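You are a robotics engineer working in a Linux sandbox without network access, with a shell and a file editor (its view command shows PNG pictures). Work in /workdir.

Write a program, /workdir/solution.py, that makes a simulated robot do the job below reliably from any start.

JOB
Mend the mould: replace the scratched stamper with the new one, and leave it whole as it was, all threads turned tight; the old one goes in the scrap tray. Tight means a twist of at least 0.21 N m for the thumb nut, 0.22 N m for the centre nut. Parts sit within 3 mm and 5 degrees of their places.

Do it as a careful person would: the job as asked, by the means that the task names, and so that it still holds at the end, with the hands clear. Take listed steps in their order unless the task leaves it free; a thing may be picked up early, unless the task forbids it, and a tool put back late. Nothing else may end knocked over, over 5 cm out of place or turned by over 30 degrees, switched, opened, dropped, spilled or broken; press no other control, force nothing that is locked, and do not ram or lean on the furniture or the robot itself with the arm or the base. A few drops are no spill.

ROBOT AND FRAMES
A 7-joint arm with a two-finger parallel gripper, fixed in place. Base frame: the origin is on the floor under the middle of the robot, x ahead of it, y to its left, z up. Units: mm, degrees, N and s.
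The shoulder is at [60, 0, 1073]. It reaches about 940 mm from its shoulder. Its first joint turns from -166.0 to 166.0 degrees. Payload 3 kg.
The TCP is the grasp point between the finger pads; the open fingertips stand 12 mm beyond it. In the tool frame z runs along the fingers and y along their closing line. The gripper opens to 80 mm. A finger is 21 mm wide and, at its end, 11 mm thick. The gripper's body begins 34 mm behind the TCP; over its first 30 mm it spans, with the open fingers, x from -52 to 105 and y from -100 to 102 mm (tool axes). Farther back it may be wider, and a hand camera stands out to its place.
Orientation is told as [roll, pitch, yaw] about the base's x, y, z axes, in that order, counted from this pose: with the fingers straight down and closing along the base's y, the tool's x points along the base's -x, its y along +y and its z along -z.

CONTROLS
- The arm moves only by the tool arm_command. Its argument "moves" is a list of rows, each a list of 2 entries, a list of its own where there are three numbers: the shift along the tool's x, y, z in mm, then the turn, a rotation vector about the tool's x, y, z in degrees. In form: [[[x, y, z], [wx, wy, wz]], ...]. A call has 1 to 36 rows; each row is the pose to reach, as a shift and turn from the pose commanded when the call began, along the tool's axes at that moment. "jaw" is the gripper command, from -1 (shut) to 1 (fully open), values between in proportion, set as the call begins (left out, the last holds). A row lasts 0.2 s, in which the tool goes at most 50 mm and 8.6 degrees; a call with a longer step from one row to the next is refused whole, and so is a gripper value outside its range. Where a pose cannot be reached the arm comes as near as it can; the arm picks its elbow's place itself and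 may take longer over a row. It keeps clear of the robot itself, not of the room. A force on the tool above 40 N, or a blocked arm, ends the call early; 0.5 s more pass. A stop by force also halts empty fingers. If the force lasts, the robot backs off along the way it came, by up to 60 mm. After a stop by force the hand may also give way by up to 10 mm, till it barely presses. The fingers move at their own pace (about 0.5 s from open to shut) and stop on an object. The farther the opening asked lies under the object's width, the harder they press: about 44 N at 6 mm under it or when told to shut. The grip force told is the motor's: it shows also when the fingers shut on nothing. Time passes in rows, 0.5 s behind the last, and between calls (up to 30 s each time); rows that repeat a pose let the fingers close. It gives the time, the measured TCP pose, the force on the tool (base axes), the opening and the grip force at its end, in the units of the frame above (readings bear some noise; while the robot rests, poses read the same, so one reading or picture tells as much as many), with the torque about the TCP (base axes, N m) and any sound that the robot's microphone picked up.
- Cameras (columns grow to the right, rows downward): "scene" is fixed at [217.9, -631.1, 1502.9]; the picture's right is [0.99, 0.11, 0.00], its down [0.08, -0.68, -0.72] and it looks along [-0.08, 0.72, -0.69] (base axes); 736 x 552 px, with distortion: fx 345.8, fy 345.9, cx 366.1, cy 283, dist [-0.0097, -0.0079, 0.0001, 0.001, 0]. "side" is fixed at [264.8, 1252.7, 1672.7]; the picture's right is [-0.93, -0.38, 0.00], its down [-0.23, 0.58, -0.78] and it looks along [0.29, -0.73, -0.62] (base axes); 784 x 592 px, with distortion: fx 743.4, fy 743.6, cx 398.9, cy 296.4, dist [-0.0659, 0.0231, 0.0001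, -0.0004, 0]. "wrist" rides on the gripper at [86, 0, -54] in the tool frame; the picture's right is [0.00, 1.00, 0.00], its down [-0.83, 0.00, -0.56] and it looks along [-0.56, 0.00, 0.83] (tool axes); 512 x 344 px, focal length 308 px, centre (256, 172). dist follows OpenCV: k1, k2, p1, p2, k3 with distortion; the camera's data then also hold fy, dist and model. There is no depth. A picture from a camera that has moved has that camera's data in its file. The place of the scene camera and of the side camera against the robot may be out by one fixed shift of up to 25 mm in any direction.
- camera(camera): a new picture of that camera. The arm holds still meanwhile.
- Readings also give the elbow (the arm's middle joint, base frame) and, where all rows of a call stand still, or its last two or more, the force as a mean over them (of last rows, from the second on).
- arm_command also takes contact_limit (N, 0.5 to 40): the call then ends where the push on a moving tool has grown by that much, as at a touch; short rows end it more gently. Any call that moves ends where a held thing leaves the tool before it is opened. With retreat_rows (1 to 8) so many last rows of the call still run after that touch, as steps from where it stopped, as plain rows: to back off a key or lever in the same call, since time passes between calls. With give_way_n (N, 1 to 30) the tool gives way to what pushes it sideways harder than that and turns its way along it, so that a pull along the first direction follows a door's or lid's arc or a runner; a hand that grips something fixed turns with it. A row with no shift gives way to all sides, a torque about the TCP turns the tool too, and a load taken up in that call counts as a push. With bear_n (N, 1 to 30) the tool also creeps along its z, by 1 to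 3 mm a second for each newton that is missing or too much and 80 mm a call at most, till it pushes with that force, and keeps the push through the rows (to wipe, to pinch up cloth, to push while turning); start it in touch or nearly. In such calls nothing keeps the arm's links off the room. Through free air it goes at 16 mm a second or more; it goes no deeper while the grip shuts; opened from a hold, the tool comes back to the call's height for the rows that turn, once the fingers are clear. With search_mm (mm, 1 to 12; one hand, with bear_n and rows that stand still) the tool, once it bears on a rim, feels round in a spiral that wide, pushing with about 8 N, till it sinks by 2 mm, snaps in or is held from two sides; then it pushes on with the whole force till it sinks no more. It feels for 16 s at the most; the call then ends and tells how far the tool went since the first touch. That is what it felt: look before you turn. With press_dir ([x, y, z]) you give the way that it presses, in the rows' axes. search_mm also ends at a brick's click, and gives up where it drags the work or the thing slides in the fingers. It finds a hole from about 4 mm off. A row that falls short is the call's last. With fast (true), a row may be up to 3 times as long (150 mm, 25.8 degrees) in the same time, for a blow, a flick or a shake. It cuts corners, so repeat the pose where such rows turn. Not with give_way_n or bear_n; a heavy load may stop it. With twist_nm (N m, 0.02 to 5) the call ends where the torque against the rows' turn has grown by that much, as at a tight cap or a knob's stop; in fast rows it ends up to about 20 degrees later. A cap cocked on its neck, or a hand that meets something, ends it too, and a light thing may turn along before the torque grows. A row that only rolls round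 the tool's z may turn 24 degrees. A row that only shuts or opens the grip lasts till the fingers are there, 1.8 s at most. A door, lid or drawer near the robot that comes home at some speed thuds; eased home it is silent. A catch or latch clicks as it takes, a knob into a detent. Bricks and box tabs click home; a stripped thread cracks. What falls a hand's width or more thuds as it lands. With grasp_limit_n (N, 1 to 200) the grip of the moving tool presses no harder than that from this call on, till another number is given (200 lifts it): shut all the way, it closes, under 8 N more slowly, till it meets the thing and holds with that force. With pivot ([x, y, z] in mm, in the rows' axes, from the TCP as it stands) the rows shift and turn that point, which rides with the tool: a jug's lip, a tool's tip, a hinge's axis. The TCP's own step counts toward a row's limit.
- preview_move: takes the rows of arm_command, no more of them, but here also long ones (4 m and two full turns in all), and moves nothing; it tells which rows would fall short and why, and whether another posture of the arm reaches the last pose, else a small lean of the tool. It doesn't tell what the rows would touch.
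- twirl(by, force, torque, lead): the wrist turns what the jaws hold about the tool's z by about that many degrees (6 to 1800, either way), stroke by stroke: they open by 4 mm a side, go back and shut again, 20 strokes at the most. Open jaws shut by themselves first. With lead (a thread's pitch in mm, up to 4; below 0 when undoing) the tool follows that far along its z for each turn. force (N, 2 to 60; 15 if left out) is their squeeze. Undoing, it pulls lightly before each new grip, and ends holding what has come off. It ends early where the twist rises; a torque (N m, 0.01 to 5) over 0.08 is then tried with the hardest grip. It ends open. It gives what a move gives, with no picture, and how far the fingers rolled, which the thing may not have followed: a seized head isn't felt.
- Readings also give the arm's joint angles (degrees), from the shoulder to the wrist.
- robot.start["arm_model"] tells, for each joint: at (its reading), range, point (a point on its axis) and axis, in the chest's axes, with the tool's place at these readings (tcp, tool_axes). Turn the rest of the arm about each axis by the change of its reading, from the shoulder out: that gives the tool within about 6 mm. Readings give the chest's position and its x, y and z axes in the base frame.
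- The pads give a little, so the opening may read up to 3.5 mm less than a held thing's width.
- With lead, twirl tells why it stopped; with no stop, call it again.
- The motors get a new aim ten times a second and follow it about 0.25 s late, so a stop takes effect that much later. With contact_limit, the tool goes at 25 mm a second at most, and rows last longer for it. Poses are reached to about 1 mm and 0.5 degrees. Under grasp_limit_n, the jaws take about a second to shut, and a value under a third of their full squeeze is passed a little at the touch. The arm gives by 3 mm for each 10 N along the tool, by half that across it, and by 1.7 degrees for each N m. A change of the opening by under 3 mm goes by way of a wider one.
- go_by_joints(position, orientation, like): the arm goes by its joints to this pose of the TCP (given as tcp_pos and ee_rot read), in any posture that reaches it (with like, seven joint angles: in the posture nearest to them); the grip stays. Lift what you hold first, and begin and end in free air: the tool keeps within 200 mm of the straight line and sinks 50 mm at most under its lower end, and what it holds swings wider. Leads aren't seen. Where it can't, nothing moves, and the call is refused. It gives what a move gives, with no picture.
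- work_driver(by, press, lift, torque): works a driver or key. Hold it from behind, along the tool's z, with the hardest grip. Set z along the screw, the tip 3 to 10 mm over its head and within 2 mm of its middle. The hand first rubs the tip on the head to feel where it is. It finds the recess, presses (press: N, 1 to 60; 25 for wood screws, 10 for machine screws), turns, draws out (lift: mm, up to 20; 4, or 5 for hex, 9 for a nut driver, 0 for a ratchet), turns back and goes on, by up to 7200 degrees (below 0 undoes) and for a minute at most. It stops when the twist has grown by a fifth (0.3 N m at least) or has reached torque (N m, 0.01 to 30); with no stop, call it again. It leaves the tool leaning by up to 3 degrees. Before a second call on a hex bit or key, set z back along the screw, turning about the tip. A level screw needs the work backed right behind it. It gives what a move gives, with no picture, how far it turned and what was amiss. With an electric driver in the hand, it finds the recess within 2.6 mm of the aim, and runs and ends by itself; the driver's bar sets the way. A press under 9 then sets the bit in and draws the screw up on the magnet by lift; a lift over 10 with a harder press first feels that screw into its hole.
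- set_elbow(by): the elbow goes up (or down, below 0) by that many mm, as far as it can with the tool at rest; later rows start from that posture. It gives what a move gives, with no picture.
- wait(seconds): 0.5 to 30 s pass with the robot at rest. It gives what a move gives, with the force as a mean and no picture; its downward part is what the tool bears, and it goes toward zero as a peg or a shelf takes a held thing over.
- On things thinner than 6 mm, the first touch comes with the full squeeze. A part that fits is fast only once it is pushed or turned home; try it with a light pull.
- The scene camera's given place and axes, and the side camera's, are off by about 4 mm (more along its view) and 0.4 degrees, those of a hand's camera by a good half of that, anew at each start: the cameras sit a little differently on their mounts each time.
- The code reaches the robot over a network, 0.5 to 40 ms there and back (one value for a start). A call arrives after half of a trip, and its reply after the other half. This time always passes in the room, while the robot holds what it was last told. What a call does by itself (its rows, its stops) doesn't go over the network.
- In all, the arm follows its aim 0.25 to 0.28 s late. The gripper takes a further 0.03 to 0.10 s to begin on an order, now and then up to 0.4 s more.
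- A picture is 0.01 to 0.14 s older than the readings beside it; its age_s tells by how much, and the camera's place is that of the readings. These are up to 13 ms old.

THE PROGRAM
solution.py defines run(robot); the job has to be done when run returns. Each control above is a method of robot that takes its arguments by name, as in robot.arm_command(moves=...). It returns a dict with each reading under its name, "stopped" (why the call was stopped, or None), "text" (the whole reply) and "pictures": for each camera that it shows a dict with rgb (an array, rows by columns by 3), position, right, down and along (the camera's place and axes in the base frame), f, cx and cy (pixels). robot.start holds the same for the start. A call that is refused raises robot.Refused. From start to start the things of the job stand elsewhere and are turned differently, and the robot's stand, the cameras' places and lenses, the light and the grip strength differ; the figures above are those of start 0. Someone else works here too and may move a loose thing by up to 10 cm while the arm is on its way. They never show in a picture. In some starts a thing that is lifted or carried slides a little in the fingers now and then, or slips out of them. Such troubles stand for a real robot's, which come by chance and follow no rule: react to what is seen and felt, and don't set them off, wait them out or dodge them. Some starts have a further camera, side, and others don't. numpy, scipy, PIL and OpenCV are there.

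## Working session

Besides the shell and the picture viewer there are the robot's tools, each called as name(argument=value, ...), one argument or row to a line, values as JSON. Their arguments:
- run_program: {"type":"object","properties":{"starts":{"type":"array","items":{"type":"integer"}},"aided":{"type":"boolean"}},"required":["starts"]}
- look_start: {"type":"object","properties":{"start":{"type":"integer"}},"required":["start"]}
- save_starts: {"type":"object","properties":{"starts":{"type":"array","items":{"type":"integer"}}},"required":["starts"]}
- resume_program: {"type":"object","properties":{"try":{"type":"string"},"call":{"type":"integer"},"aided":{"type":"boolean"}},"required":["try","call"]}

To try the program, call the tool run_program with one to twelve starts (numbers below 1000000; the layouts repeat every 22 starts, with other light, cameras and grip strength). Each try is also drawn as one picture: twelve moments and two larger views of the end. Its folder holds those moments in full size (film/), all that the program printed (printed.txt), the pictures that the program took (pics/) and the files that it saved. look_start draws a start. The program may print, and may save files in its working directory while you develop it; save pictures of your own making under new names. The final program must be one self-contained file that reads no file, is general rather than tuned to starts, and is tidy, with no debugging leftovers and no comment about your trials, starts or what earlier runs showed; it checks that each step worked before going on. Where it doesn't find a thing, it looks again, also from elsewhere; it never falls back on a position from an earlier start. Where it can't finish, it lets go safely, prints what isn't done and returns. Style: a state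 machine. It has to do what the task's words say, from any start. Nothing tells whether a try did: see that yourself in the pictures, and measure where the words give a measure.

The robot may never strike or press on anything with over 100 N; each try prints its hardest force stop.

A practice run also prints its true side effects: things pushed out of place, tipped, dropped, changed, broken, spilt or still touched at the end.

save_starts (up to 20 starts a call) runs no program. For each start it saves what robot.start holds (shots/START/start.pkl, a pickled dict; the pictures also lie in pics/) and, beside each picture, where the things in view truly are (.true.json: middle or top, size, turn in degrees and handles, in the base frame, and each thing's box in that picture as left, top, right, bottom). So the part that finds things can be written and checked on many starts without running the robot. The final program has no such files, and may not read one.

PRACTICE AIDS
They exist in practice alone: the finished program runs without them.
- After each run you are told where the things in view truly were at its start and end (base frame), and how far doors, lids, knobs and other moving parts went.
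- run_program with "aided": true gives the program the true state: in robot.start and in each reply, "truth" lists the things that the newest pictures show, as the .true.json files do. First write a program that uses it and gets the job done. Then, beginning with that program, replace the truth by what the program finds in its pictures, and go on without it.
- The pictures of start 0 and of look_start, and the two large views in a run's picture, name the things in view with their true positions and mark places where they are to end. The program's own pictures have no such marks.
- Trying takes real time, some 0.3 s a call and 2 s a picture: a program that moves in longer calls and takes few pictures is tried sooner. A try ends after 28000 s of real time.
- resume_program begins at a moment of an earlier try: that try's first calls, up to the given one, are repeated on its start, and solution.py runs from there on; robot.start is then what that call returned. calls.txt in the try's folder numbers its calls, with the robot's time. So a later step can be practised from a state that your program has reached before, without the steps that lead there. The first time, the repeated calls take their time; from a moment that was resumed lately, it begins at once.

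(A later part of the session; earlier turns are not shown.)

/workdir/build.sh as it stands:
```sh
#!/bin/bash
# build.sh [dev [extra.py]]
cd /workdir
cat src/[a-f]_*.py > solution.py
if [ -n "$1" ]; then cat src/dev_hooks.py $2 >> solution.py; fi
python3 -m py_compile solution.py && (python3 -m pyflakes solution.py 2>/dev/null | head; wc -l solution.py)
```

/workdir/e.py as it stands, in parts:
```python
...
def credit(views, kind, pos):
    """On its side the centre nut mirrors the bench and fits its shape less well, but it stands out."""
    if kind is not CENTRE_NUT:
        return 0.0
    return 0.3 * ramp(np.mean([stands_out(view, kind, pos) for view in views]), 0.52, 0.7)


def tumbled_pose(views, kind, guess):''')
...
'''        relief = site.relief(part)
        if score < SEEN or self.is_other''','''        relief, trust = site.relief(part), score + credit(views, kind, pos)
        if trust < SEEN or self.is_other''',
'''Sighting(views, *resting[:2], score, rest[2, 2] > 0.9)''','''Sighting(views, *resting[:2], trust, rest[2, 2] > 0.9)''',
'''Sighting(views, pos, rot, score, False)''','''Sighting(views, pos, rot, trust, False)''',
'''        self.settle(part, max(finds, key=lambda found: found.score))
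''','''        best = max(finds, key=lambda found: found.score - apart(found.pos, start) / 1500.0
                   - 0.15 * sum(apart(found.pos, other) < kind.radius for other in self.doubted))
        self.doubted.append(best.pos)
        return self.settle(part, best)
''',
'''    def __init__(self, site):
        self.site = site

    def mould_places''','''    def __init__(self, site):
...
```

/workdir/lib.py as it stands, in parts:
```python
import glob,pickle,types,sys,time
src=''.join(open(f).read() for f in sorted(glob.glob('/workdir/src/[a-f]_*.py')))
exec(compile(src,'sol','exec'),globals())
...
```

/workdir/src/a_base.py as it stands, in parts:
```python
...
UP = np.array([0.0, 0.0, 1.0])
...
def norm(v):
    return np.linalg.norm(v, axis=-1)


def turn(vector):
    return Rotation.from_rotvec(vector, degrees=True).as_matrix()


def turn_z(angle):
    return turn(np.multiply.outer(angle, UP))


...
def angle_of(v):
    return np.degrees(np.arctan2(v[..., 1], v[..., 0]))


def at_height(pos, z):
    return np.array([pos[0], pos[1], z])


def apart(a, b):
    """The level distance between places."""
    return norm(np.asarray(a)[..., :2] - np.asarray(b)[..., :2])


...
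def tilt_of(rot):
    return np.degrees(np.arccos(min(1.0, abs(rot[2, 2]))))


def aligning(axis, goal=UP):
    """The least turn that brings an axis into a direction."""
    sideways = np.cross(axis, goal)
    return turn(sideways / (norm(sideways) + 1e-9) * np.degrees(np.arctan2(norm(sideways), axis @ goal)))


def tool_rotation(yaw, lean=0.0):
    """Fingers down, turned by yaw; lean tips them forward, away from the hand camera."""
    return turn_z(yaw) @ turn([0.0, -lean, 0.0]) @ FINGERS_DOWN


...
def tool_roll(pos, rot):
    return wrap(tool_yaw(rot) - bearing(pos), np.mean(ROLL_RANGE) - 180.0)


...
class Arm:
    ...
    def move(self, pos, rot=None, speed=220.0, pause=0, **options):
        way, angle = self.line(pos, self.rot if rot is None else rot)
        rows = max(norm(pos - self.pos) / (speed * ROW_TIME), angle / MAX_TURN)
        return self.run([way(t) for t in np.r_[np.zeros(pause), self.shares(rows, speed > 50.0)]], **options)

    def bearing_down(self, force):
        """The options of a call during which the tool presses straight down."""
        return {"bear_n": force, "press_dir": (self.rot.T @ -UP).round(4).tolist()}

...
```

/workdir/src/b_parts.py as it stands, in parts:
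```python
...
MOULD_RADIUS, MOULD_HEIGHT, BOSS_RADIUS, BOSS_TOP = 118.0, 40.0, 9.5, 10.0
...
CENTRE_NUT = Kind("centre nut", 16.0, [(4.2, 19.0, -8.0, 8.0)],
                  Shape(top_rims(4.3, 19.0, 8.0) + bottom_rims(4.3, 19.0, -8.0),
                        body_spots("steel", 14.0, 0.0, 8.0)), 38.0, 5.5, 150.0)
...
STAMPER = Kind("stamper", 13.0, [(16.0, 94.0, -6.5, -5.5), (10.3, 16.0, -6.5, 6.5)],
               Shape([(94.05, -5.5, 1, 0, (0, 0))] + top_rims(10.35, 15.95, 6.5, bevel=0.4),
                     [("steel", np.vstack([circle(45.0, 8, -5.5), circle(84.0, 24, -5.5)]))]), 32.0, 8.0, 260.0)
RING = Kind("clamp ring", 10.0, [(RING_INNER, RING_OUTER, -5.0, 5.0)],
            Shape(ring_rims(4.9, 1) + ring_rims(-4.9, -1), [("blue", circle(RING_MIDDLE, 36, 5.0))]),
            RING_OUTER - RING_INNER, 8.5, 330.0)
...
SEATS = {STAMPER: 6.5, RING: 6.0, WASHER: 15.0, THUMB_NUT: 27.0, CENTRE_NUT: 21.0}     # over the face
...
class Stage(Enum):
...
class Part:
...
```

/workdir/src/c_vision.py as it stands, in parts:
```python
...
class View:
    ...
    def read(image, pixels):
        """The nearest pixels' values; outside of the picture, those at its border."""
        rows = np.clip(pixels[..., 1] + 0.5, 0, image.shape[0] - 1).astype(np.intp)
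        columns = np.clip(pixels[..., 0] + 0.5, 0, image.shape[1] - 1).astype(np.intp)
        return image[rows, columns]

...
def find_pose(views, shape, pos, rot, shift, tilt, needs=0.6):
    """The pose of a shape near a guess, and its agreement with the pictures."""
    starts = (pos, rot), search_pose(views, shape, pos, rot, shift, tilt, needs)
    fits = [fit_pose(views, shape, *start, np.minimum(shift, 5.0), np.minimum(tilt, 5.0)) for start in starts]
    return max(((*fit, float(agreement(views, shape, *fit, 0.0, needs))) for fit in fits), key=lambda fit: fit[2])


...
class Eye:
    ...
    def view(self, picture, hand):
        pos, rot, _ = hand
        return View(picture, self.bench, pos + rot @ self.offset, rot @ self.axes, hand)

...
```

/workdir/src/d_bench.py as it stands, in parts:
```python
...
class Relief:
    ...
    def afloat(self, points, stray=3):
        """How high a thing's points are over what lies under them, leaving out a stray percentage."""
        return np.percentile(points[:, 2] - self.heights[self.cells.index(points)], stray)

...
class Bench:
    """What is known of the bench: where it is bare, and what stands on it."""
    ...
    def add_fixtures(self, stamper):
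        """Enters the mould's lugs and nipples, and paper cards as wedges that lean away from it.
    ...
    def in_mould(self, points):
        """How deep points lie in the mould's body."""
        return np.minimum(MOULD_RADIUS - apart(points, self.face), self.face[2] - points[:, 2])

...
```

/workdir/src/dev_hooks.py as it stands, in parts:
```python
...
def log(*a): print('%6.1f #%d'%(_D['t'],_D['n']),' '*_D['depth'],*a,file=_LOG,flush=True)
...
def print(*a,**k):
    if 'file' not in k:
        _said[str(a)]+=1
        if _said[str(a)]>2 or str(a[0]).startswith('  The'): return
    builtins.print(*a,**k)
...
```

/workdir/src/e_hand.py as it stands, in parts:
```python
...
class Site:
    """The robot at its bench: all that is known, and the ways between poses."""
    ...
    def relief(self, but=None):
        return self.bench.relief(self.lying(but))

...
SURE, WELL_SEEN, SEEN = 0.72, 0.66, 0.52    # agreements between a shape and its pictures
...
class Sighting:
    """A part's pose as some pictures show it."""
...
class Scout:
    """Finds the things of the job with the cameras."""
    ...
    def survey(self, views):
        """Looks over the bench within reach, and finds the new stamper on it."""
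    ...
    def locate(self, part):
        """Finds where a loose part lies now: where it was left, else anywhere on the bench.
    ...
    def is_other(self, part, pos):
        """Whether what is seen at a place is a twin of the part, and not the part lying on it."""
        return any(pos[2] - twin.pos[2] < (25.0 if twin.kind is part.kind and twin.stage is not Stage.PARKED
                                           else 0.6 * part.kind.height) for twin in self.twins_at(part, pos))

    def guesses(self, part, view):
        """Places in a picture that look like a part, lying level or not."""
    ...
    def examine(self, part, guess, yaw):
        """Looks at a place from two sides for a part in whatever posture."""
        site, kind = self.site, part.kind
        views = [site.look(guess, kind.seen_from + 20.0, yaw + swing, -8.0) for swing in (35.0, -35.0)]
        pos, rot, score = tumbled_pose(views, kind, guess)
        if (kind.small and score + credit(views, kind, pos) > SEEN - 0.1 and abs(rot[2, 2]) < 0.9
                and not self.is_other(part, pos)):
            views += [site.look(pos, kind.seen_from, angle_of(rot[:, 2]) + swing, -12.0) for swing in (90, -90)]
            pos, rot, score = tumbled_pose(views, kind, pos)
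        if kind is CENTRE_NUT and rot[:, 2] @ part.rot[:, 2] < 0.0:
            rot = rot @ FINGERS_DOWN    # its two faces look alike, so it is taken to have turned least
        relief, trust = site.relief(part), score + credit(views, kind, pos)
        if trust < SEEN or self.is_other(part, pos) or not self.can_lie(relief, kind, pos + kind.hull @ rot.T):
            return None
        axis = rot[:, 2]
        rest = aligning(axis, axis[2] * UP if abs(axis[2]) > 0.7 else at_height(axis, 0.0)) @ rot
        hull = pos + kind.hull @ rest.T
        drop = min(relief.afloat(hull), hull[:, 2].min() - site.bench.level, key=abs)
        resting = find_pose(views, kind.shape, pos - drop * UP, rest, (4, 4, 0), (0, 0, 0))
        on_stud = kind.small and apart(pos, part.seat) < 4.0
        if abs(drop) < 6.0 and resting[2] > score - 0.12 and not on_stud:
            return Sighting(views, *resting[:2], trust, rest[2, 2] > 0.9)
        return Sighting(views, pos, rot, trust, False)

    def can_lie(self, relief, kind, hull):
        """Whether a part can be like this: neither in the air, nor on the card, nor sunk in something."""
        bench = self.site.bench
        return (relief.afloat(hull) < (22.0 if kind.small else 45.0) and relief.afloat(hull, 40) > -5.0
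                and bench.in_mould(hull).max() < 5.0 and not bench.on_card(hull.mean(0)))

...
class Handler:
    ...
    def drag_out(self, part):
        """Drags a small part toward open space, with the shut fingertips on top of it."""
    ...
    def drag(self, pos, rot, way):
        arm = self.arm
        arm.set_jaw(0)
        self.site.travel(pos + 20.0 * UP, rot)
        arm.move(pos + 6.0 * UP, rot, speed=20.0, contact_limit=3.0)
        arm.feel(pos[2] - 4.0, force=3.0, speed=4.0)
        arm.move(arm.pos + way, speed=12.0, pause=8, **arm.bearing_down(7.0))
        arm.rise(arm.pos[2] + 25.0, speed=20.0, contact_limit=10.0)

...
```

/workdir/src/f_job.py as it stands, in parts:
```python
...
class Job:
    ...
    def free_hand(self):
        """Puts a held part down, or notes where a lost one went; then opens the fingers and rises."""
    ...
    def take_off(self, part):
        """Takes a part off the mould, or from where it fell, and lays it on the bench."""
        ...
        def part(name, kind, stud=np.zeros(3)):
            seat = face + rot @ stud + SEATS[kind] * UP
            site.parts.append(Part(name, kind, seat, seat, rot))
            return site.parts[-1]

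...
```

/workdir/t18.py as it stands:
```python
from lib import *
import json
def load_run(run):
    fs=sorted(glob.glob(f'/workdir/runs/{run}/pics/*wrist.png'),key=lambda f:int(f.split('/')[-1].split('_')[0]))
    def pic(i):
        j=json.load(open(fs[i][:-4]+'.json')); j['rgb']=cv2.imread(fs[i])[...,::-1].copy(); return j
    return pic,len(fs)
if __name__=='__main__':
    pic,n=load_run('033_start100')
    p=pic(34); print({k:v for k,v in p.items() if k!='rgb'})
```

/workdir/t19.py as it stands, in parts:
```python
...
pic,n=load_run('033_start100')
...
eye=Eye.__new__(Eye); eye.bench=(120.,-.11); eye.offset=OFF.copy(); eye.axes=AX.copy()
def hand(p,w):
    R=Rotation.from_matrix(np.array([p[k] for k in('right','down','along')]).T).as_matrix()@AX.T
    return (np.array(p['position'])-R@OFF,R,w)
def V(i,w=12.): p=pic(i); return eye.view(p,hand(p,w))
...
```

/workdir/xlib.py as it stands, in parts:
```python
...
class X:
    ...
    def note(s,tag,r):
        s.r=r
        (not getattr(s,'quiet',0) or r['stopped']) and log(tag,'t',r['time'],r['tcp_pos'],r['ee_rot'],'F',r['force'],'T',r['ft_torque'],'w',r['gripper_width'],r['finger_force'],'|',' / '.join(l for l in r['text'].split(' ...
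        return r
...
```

View /tmp/a.png

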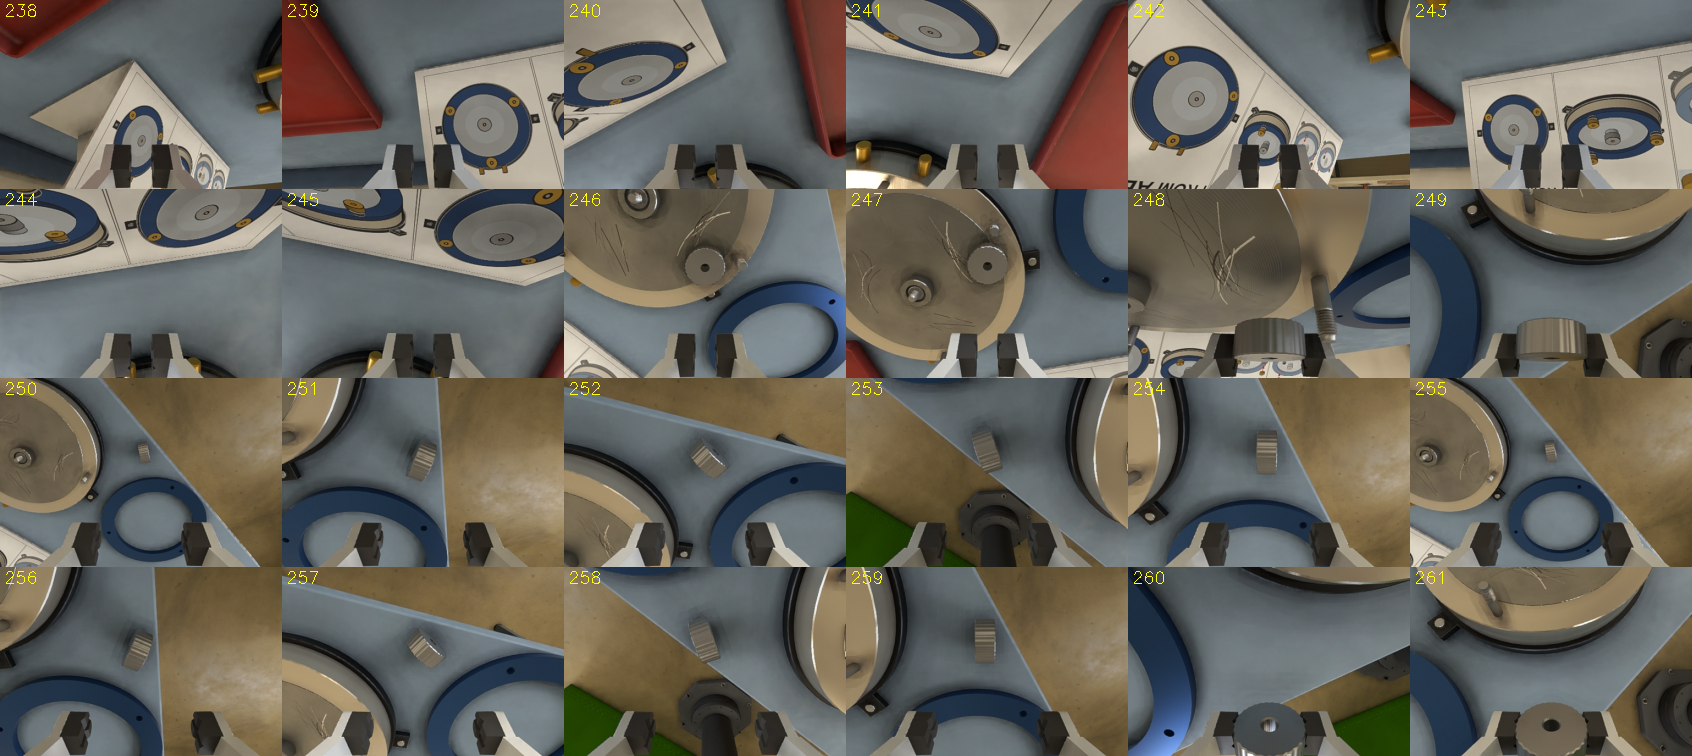

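```bash
cd /workdir; cat > t21.py <<'E'
from t19 import *
bench=Bench(face,rot)
for i in range(1,12): bench.note(V(i,80))
I=np.eye(3)
def P(n,k,p,st=Stage.PARKED): return Part(n,k,face+SEATS[k]*UP,np.array(p,float),I,st)
new=P('new',STAMPER,[570,32,746.5]); old=P('old',STAMPER,face+6.5*UP,Stage.MOUNTED); ring=P('ring',RING,[567,625,745]); nut=P('nut',CENTRE_NUT,[590,480,830],Stage.LOOSE); nut.lost=True; nut.flat=False
bench.add_fixtures(new)
site=Site.__new__(Site); site.bench=bench; site.parts=[new,old,ring,nut]; site.load=None; site.eye=eye
sc=Scout(site)
rng=np.random.default_rng(1)
def NV(i,s):
    p=pic(i); h=hand(p,12.); return eye.view(p,(h[0]+rng.normal(0,.6*s,3),turn(rng.normal(0,.15*s,3))@h[1],12.))
if __name__=='__main__':
  for first,ids in ((33,(34,35)),(44,(45,46)),(33,(246,247))):
    gs=sc.guesses(nut,V(first)); print('guesses',gs)
    for s in (0,1,1,1,1):
        q=[NV(i,s) for i in ids]; vs=list(q); site.look=lambda *a,**k:q.pop(0)
        t=time.time(); pos,r,score=tumbled_pose(vs,CENTRE_NUT,gs[0]); hull=pos+CENTRE_NUT.hull@r.T; rel=site.relief(nut)
        print(ids,pos,'tilt %.1f score %.2f in_mould %.1f afloat %.1f %.1f  t %.1f'%(tilt_of(r),score,bench.in_mould(hull).max(),rel.afloat(hull),rel.afloat(hull,40),time.time()-t),sc.can_lie(rel,CENTRE_NUT,hull))
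E
timeout 500 python t21.py
```

```text
(124.47723388671875, -0.12156105041503906)
[617.56 349.91 779.58] [ 85.99  -0.55 -52.76]
guesses [array([597.93, 428.54, 788.58]), array([531.93, 419.54, 787.58]), array([822.93, 533.54, 768.35])]
(34, 35) [597.25 430.23 792.07] tilt 7.8 score 0.80 in_mould -2.0 afloat 1.6 8.1  t 13.7 True
(34, 35) [596.74 430.06 791.73] tilt 8.2 score 0.79 in_mould -1.6 afloat 1.1 7.9  t 14.2 True
(34, 35) [596.7  428.94 793.65] tilt 13.0 score 0.68 in_mould -2.0 afloat 2.0 10.0  t 13.7 True
(34, 35) [597.18 429.54 791.4 ] tilt 6.9 score 0.80 in_mould -1.6 afloat 1.1 7.6  t 11.1 True
(34, 35) [597.68 429.16 794.  ] tilt 5.6 score 0.77 in_mould -4.6 afloat 4.0 10.9  t 10.8 True
guesses [array([599.24, 430.96, 788.58]), array([443.24, 412.96, 747.58]), array([440.24, 730.96, 747.58])]
(45, 46) [597.44 430.23 787.24] tilt 2.2 score 0.85 in_mould 1.1 afloat -1.9 3.8  t 0.9 True
(45, 46) [596.13 430.41 785.32] tilt 6.4 score 0.86 in_mould 4.3 afloat -4.8 1.4  t 0.7 True
(45, 46) [597.58 430.55 786.27] tilt 3.1 score 0.82 in_mould 2.3 afloat -3.1 2.7  t 0.9 True
(45, 46) [597.91 430.73 788.12] tilt 3.2 score 0.82 in_mould 0.5 afloat -1.3 4.6  t 0.8 True
(45, 46) [598.43 430.42 787.46] tilt 3.3 score 0.82 in_mould 1.2 afloat -2.0 3.9  t 0.9 True
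guesses [array([597.93, 428.54, 788.58]), array([531.93, 419.54, 787.58]), array([822.93, 533.54, 768.35])]
(246, 247) [598.76 430.63 786.59] tilt 4.1 score 0.81 in_mould 2.3 afloat -3.1 3.1  t 0.6 True
(246, 247) [598.31 430.53 787.07] tilt 3.8 score 0.81 in_mould 1.8 afloat -2.5 3.5  t 5.0 True
(246, 247) [598.81 430.18 787.28] tilt 4.5 score 0.83 in_mould 1.8 afloat -2.5 3.9  t 0.6 True
(246, 247) [598.93 431.24 786.25] tilt 17.0 score 0.76 in_mould 6.5 afloat -6.3 3.2  t 8.6 False
(246, 247) [599.86 431.48 785.14] tilt 16.0 score 0.82 in_mould 7.3 afloat -7.3 2.1  t 0.7 False
```

```bash
cd /workdir; cat ed.py | head -20; cat > /tmp/e1.py <<'E'
import sys; sys.path.insert(0,'/workdir')
import glob
def sub(old,new):
    hits=[f for f in sorted(glob.glob('/workdir/src/[a-f]_*.py')) if old in open(f).read()]
    assert len(hits)==1,(hits,old); s=open(hits[0]).read(); assert s.count(old)==1; open(hits[0],'w').write(s.replace(old,new))
sub('''        if kind is CENTRE_NUT and rot[:, 2] @ part.rot[:, 2] < 0.0:
''','''        if kind is CENTRE_NUT and rot[:, 2] @ part.rot[:, 2] < -0.3:
''')
sub('''        relief, trust = site.relief(part), score + credit(views, kind, pos)
        if trust < SEEN or self.is_other(part, pos) or not self.can_lie(relief, kind, pos + kind.hull @ rot.T):
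            return None
        axis = rot[:, 2]
        rest = aligning(axis, axis[2] * UP if abs(axis[2]) > 0.7 else at_height(axis, 0.0)) @ rot
        hull = pos + kind.hull @ rest.T
        drop = min(relief.afloat(hull), hull[:, 2].min() - site.bench.level, key=abs)
        resting = find_pose(views, kind.shape, pos - drop * UP, rest, (4, 4, 0), (0, 0, 0))
        on_stud = kind.small and apart(pos, part.seat) < 4.0
        if abs(drop) < 6.0 and resting[2] > score - 0.12 and not on_stud:
            return Sighting(views, *resting[:2], trust, rest[2, 2] > 0.9)
        return Sighting(views, pos, rot, trust, False)
''','''        relief, trust = site.relief(part), score + credit(views, kind, pos)
        if trust < SEEN or self.is_other(part, pos):
            return None
        axis, flat = rot[:, 2], False
        rest = aligning(axis, axis[2] * UP if abs(axis[2]) > 0.7 else at_height(axis, 0.0)) @ rot
        hull = pos + kind.hull @ rest.T
        drop = min(relief.afloat(hull), hull[:, 2].min() - site.bench.level, key=abs)
        resting = find_pose(views, kind.shape, pos - drop * UP, rest, (4, 4, 0), (0, 0, 0))
        on_stud = kind.small and apart(pos, part.seat) < 4.0
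        if abs(drop) < 6.0 and resting[2] > score - 0.12 and not on_stud:
            pos, rot, flat = *resting[:2], rest[2, 2] > 0.9
        return Sighting(views, pos, rot, trust, flat) if self.can_lie(relief, kind, pos + kind.hull @ rot.T) else None
''')
sub('''        arm.move(arm.pos + way, speed=12.0, pause=8, **arm.bearing_down(7.0))
''','''        arm.move(arm.pos + way, speed=12.0, pause=8, contact_limit=15.0, **arm.bearing_down(7.0))
''')
E
cp -r src src_v1; python /tmp/e1.py; cat > t22.py <<'E'
from t21 import *
for first,ids in ((33,(34,35)),(44,(45,46)),(33,(246,247))):
    gs=sc.guesses(nut,V(first))
    for s in (0,1,1,1,1):
        q=[NV(i,s) for i in ids]; site.look=lambda *a,**k:q.pop(0)
        f=sc.examine(nut,gs[0],0.); print(ids,f and (f.pos,round(tilt_of(f.rot),1),round(f.score,2),f.flat))
E
timeout 500 python t22.py
```

```text
def sub(f,*pairs):
    p=f'/workdir/src/{f}.py'; s=open(p).read()
    for a,b in zip(pairs[::2],pairs[1::2]):
        assert s.count(a)==1,(f,s.count(a),a)
        s=s.replace(a,b)
    open(p,'w').write(s)
def between(f,a,b,new):
    p=f'/workdir/src/{f}.py'; s=open(p).read(); assert s.count(a)==1,(f,s.count(a),a)
    i=s.index(a); j=s.index(b,i) if b else len(s); open(p,'w').write(s[:i]+new+s[j:])
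(124.47723388671875, -0.12156105041503906)
[617.56 349.91 779.58] [ 85.99  -0.55 -52.76]
(34, 35) (array([598.11, 429.46, 788.58]), np.float64(0.0), np.float32(0.8), np.True_)
(34, 35) (array([597.32, 429.29, 788.58]), np.float64(0.0), np.float32(0.79), np.True_)
(34, 35) (array([595.27, 429.13, 788.58]), np.float64(0.0), np.float32(0.68), np.True_)
(34, 35) (array([597.88, 428.95, 788.58]), np.float64(0.0), np.float32(0.8), np.True_)
(34, 35) (array([597.68, 429.16, 794.  ]), np.float64(5.6), np.float32(0.77), False)
(45, 46) (array([598.  , 430.02, 788.58]), np.float64(0.0), np.float32(0.85), np.True_)
(45, 46) (array([597.73, 430.32, 788.58]), np.float64(0.0), np.float32(0.86), np.True_)
(45, 46) (array([598.37, 430.18, 788.58]), np.float64(0.0), np.float32(0.82), np.True_)
(45, 46) (array([598.02, 430.36, 788.58]), np.float64(0.0), np.float32(0.82), np.True_)
(45, 46) (array([598.73, 430.02, 788.58]), np.float64(0.0), np.float32(0.82), np.True_)
(246, 247) (array([598.08, 430.68, 788.58]), np.float64(0.0), np.float32(0.81), np.True_)
(246, 247) (array([597.81, 430.37, 788.58]), np.float64(0.0), np.float32(0.81), np.True_)
(246, 247) (array([598.32, 430.06, 788.58]), np.float64(0.0), np.float32(0.83), np.True_)
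(246, 247) (array([597.4 , 430.96, 788.58]), np.float64(0.0), np.float32(0.76), np.True_)
(246, 247) None
```

```bash
cd /workdir; cat > /tmp/e2.py <<'E'
exec(open('/tmp/e1.py').read().split("sub('''        if kind is CENTRE_NUT")[0])
sub('''        axis, flat = rot[:, 2], False
''','''        axis, finds = rot[:, 2], [Sighting(views, pos, rot, trust, False)]
''')
sub('''        resting = find_pose(views, kind.shape, pos - drop * UP, rest, (4, 4, 0), (0, 0, 0))
        on_stud = kind.small and apart(pos, part.seat) < 4.0
        if abs(drop) < 6.0 and resting[2] > score - 0.12 and not on_stud:
            pos, rot, flat = *resting[:2], rest[2, 2] > 0.9
        return Sighting(views, pos, rot, trust, flat) if self.can_lie(relief, kind, pos + kind.hull @ rot.T) else None
''','''        on_stud = kind.small and apart(pos, part.seat) < 4.0
        if abs(drop) < 6.0 and not on_stud:     # lying at rest goes first, unless it fits clearly worse
            *resting, fit = find_pose(views, kind.shape, pos - drop * UP, rest, (4, 4, 0), (0, 0, 0))
            finds.insert(0, Sighting(views, *resting, trust - max(0.0, score - fit - 0.12), rest[2, 2] > 0.9))
        finds = [found for found in finds
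                 if found.score >= SEEN and self.can_lie(relief, kind, found.pos + kind.hull @ found.rot.T)]
        return max(finds, key=lambda found: found.score, default=None)
''')
E
python /tmp/e2.py; timeout 500 python t22.py; cat > dev8.py <<'E'

LONGEST_JOB=900.
def DEV(job):
    site,arm,h,sp=job.site,job.arm,job.handler,job.spanner
    job.survey()
    nut=job.thumb_nuts[0]
    for _ in range(4):
        try: job.take_off(nut); break
        except job.troubles as t: print('T',t); job.free_hand()
    job.scout.locate(nut); a=nut.pos.copy()
    h.drag_out(nut); b=nut.pos.copy(); job.scout.locate(nut); print('drag from',a,'meant',b,'got',nut.pos)
    # bare fingertips dragged over the bench into the mould's side
    face=site.bench.face; way=at_height(face-nut.pos,0); way/=norm(way); way=turn_z(0)@way
    pos=at_height(face-way*(MOULD_RADIUS+32),site.bench.level+12.)
    if apart(pos,nut.pos)>40:
        rot=tool_rotation(angle_of(way)+180*(abs(tool_roll(pos,tool_rotation(angle_of(way)))-45)>100))
        log('WALL'); 
        try: h.drag(pos,rot,45*way)
        except job.troubles as t: print('T',t)
    print(arm.pos)
E
./build.sh dev dev8.py
```

```text
(124.47723388671875, -0.12156105041503906)
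[617.56 349.91 779.58] [ 85.99  -0.55 -52.76]
(34, 35) (array([598.11, 429.46, 788.58]), np.float64(0.0), np.float32(0.8), np.True_)
(34, 35) (array([597.32, 429.29, 788.58]), np.float64(0.0), np.float32(0.79), np.True_)
(34, 35) (array([595.27, 429.13, 788.58]), np.float64(0.0), np.float32(0.68), np.True_)
(34, 35) (array([597.88, 428.95, 788.58]), np.float64(0.0), np.float32(0.8), np.True_)
(34, 35) (array([597.68, 429.16, 794.  ]), np.float64(5.6), np.float32(0.77), False)
(45, 46) (array([598.  , 430.02, 788.58]), np.float64(0.0), np.float32(0.85), np.True_)
(45, 46) (array([597.73, 430.32, 788.58]), np.float64(0.0), np.float32(0.86), np.True_)
(45, 46) (array([598.37, 430.18, 788.58]), np.float64(0.0), np.float32(0.82), np.True_)
(45, 46) (array([598.02, 430.36, 788.58]), np.float64(0.0), np.float32(0.82), np.True_)
(45, 46) (array([598.73, 430.02, 788.58]), np.float64(0.0), np.float32(0.82), np.True_)
(246, 247) (array([598.08, 430.68, 788.58]), np.float64(0.0), np.float32(0.81), np.True_)
(246, 247) (array([597.81, 430.37, 788.58]), np.float64(0.0), np.float32(0.81), np.True_)
(246, 247) (array([598.32, 430.06, 788.58]), np.float64(0.0), np.float32(0.83), np.True_)
(246, 247) (array([597.4 , 430.96, 788.58]), np.float64(0.0), np.float32(0.76), np.True_)
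(246, 247) (array([596.87, 430.86, 788.58]), np.float64(0.0), np.float32(0.82), np.True_)
2279 solution.py
```

run_program(
  starts=[103],
  aided=true,
)

```text
start 103: the program ran to its end; ended at 236 s after 111 calls; force stops 0; side effects: none; picture: runs/036_start103/film.png
truly, at the start (base frame, mm): stamper middle [543.0, 85.0, 746.0], turned -99.0 degrees; clamp ring middle [618.0, 350.0, 786.0], turned -90.0 degrees; thick washer middle [722.0, 350.0, 795.0], turned -90.0 degrees; thick washer middle [566.0, 440.0, 795.0], turned -90.0 degrees; thick washer middle [566.0, 260.0, 795.0], turned -90.0 degrees; thumb nut middle [722.0, 350.0, 807.0], turned -90.0 degrees; thumb nut middle [566.0, 440.0, 807.0], turned -90.0 degrees; thumb nut middle [566.0, 260.0, 807.0], turned -90.0 degrees; centre nut middle [618.0, 350.0, 801.0], turned -90.0 degrees; scratched stamper middle [618.0, 350.0, 786.0], turned -90.0 degrees; scrap tray top [820.0, 85.0, 744.0], turned -90.0 degrees
truly, at the end (base frame, mm): stamper middle [543.0, 85.0, 746.0], turned -99.0 degrees; clamp ring middle [618.0, 350.0, 786.0], turned -90.0 degrees; thick washer middle [722.0, 350.0, 795.0], turned -90.0 degrees; thick washer middle [566.0, 440.0, 795.0], turned -90.0 degrees; thick washer middle [566.0, 260.0, 795.0], turned -90.0 degrees; thumb nut middle [609.0, -26.0, 748.0], turned 138.0 degrees; thumb nut middle [566.0, 440.0, 807.0], turned -90.0 degrees; thumb nut middle [566.0, 260.0, 807.0], turned -90.0 degrees; centre nut middle [618.0, 350.0, 801.0], turned -90.0 degrees; scratched stamper middle [618.0, 350.0, 786.0], turned -90.0 degrees; scrap tray top [820.0, 85.0, 744.0], turned -90.0 degrees; scrap tray middle [820.0, 85.0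, 751.0], turned -90.0 degrees; leaflet middle [912.0, 492.0, 873.0], turned -93.0 degrees
drag from [649.4 -26.7 747.6] meant [604.4 -26.7 747.6] got [608.9 -26.1 747.6]
[614.5 199.2 793. ]
```

```bash
cd /workdir; cp final_v1.py solution.py; d=$(ls -d runs/* | tail -1); echo $d; awk '/drag_out/{f=1} f' $d/log.txt | cut -c1-330 | head -70
```

```text
runs/036_start103
 195.9 #93  > drag_out thumb nut 1
 199.0 #94   . 3 [0. 0. 0. 0. 0. 0.] {'jaw': -1.0} -> [667.8, -24.7, 826.6] [0.0, -0.1, -2.6] F [0.1, -0.04, 0.02] m T [0.02, 0.01, 0.02] w 0.0 32.6 
 200.6 #95   . 5 [ 18.1  -1.2  39.6  -0.    0.  -17.6]  -> [650.4, -26.4, 787.6] [0.0, 0.2, 15.1] F [-0.6, -0.4, 0.0]  T [0.01, 0.02, 0.02] w 0.0 32.2 
 202.0 #96   . 4 [ 0.1 -0.  14.  -0.  -0.   0. ] {'contact_limit': 3.0} -> [650.1, -28.0, 774.7] [0.0, 0.1, 15.0] F [1.0, -0.6, 0.2]  T [-0.02, 0.01, 0.03] w 0.0 32.7 
 204.7 #97   . 13 [-0.   0.  10.2  0.   0.  -0. ] {'contact_limit': 3.0} -> [650.6, -27.2, 767.1] [0.0, 0.1, 15.1] F [-0.4, 0.3, 1.0]  T [0.0, 0.0, 0.0] w 0.0 32.7 stopped in row 11: CONTACT
 210.6 #98   . 27 [43.5 11.6  0.   0.   0.  -0. ] {'contact_limit': 15.0, 'bear_n': 7.0} -> [606.5, -26.2, 768.2] [0.0, 0.0, 15.1] F [1.4, 0.3, 7.8]  T [0.04, 0.04, -0.01] w 0.0 32.8 
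 212.5 #99   . 7 [  0.   0. -25.   0.   0.  -0.] {'contact_limit': 10.0} -> [606.4, -26.8, 788.5] [0.0, 0.1, 15.1] F [-0.6, 0.1, -0.1]  T [0.02, -0.01, 0.03] w 0.0 32.1 
 212.5 #99  > locate thumb nut 1
 214.8 #100   . 8 [  14.1    5.7 -189.9   -1.6    9.8   17.9]  -> [590.3, -24.1, 979.0] [0.2, 10.1, -2.8] F [-0.3, 0.6, 0.7]  T [-0.01, 0.0, 0.03] w 0.0 32.3 
 214.8 #101   shot 17
 214.8 #101   > guesses thumb nut 1 _
 214.8 #101   < guesses ([608.9 -24.5 747.6] [602.9 -24.5 747.6]) 
 214.8 #101   > examine thumb nut 1 [608.9 -24.5 747.6] -2.82
 217.2 #102    . 7 [-58.7  13.9 127.5   5.6  -2.  -34.6]  -> [626.6, -13.1, 843.3] [-0.1, 7.7, 32.4] F [-0.8, 0.1, -1.0]  T [-0.03, 0.01, 0.0] w 0.0 32.2 
 217.2 #103    shot 18
 220.1 #104    . 11 [ 13.3 -21.    2.   -9.7   0.1  69.4]  -> [626.0, -37.5, 843.7] [0.0, 7.9, -37.9] F [0.2, -0.1, 0.3]  T [-0.03, -0.02, -0.03] w 0.0 32.4 
 220.1 #105    shot 19
 220.1 #105    fit [ 0.3 -1.5 -1.7] tilt 1.5 score 0.92
 220.1 #105    fit [ 0.1 -0.1 -1.2] tilt 4.0 score 0.70
 220.1 #105    fit [-0.4 -0.1 -0. ] tilt 0.0 score 0.92
 220.1 #105   < examine True [608.9 -26.1 747.6] tilt 0.0 score 0.92 flat True ERR [-0.1 -0.1 -0.4] true tilt 0 yaw 138.0
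 220.1 #105  < locate [608.9 -26.1 747.6] tilt 0.0 yaw 0.0 flat True ERR [-0.1 -0.1 -0.4] true tilt 0 yaw 138.0
 220.1 #105  WALL
 223.8 #106  . 3 [0. 0. 0. 0. 0. 0.] {'jaw': -1.0} -> [626.0, -37.5, 843.7] [0.0, 7.9, -37.9] F [0.03, -0.04, 0.22] m T [0.01, 0.0, -0.01] w 0.0 32.4 
 228.4 #107  . 19 [ 146.2  179.7   75.9    8.8   -4.4 -126.2]  -> [613.9, 199.9, 788.5] [0.0, 0.3, 88.7] F [-0.6, -0.7, 0.6]  T [0.0, -0.02, 0.0] w 0.0 32.1 
 230.2 #108  . 8 [-0.  -0.1 30.7 -0.  -0.1  0. ] {'contact_limit': 3.0} -> [615.6, 198.5, 769.3] [0.0, 0.3, 88.7] F [-0.2, -0.1, -0.7]  T [0.01, 0.02, -0.02] w 0.0 32.2 stopped in row 7: CONTACT
 231.5 #109  . 28 [-0.   0.  21.7  0.   0.   0. ] {'contact_limit': 3.0} -> [615.1, 198.9, 769.4] [0.1, 0.2, 88.7] F [-0.8, -0.8, 1.2]  T [0.09, 0.01, 0.05] w 0.0 32.3 stopped in row 3: CONTACT
 234.4 #110  . 27 [-45.  -0.  -0.  -0.   0.  -0.] {'contact_limit': 15.0, 'bear_n': 7.0} -> [615.0, 199.2, 766.9] [0.6, -1.5, 89.5] F [0.2, -0.5, -1.1]  T [0.04, -0.02, -0.02] w 0.0 32.8 stopped in row 12: CONTACT
 236.3 #111  . 7 [  0.  -0. -25.   0.   0.   0.] {'contact_limit': 10.0} -> [616.2, 199.1, 792.3] [0.4, -1.2, 89.1] F [0.0, 0.2, 0.1]  T [0.0, 0.02, 0.01] w 0.0 32.0 
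 236.3 #111  cpu 40 MB 392
```

```bash
cd /workdir; ./build.sh; cp solution.py final_v2.py; diff final_v1.py solution.py; awk 'length>120' solution.py | wc -l; grep -nE "truth|open\(|pickle|log\(" solution.py | grep -v "np.log" | head
```

```text
2166 solution.py
1338c1338
<         if kind is CENTRE_NUT and rot[:, 2] @ part.rot[:, 2] < 0.0:
---
>         if kind is CENTRE_NUT and rot[:, 2] @ part.rot[:, 2] < -0.3:
1341c1341
<         if trust < SEEN or self.is_other(part, pos) or not self.can_lie(relief, kind, pos + kind.hull @ rot.T):
---
>         if trust < SEEN or self.is_other(part, pos):
1343c1343
<         axis = rot[:, 2]
---
>         axis, finds = rot[:, 2], [Sighting(views, pos, rot, trust, False)]
1347d1346
<         resting = find_pose(views, kind.shape, pos - drop * UP, rest, (4, 4, 0), (0, 0, 0))
1349,1351c1348,1353
<         if abs(drop) < 6.0 and resting[2] > score - 0.12 and not on_stud:
<             return Sighting(views, *resting[:2], trust, rest[2, 2] > 0.9)
<         return Sighting(views, pos, rot, trust, False)
---
>         if abs(drop) < 6.0 and not on_stud:     # lying at rest goes first, unless it fits clearly worse
>             *resting, fit = find_pose(views, kind.shape, pos - drop * UP, rest, (4, 4, 0), (0, 0, 0))
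>             finds.insert(0, Sighting(views, *resting, trust - max(0.0, score - fit - 0.12), rest[2, 2] > 0.9))
>         finds = [found for found in finds
>                  if found.score >= SEEN and self.can_lie(relief, kind, found.pos + kind.hull @ found.rot.T)]
>         return max(finds, key=lambda found: found.score, default=None)
1502c1504
<         arm.move(arm.pos + way, speed=12.0, pause=8, **arm.bearing_down(7.0))
---
>         arm.move(arm.pos + way, speed=12.0, pause=8, contact_limit=15.0, **arm.bearing_down(7.0))
0
```

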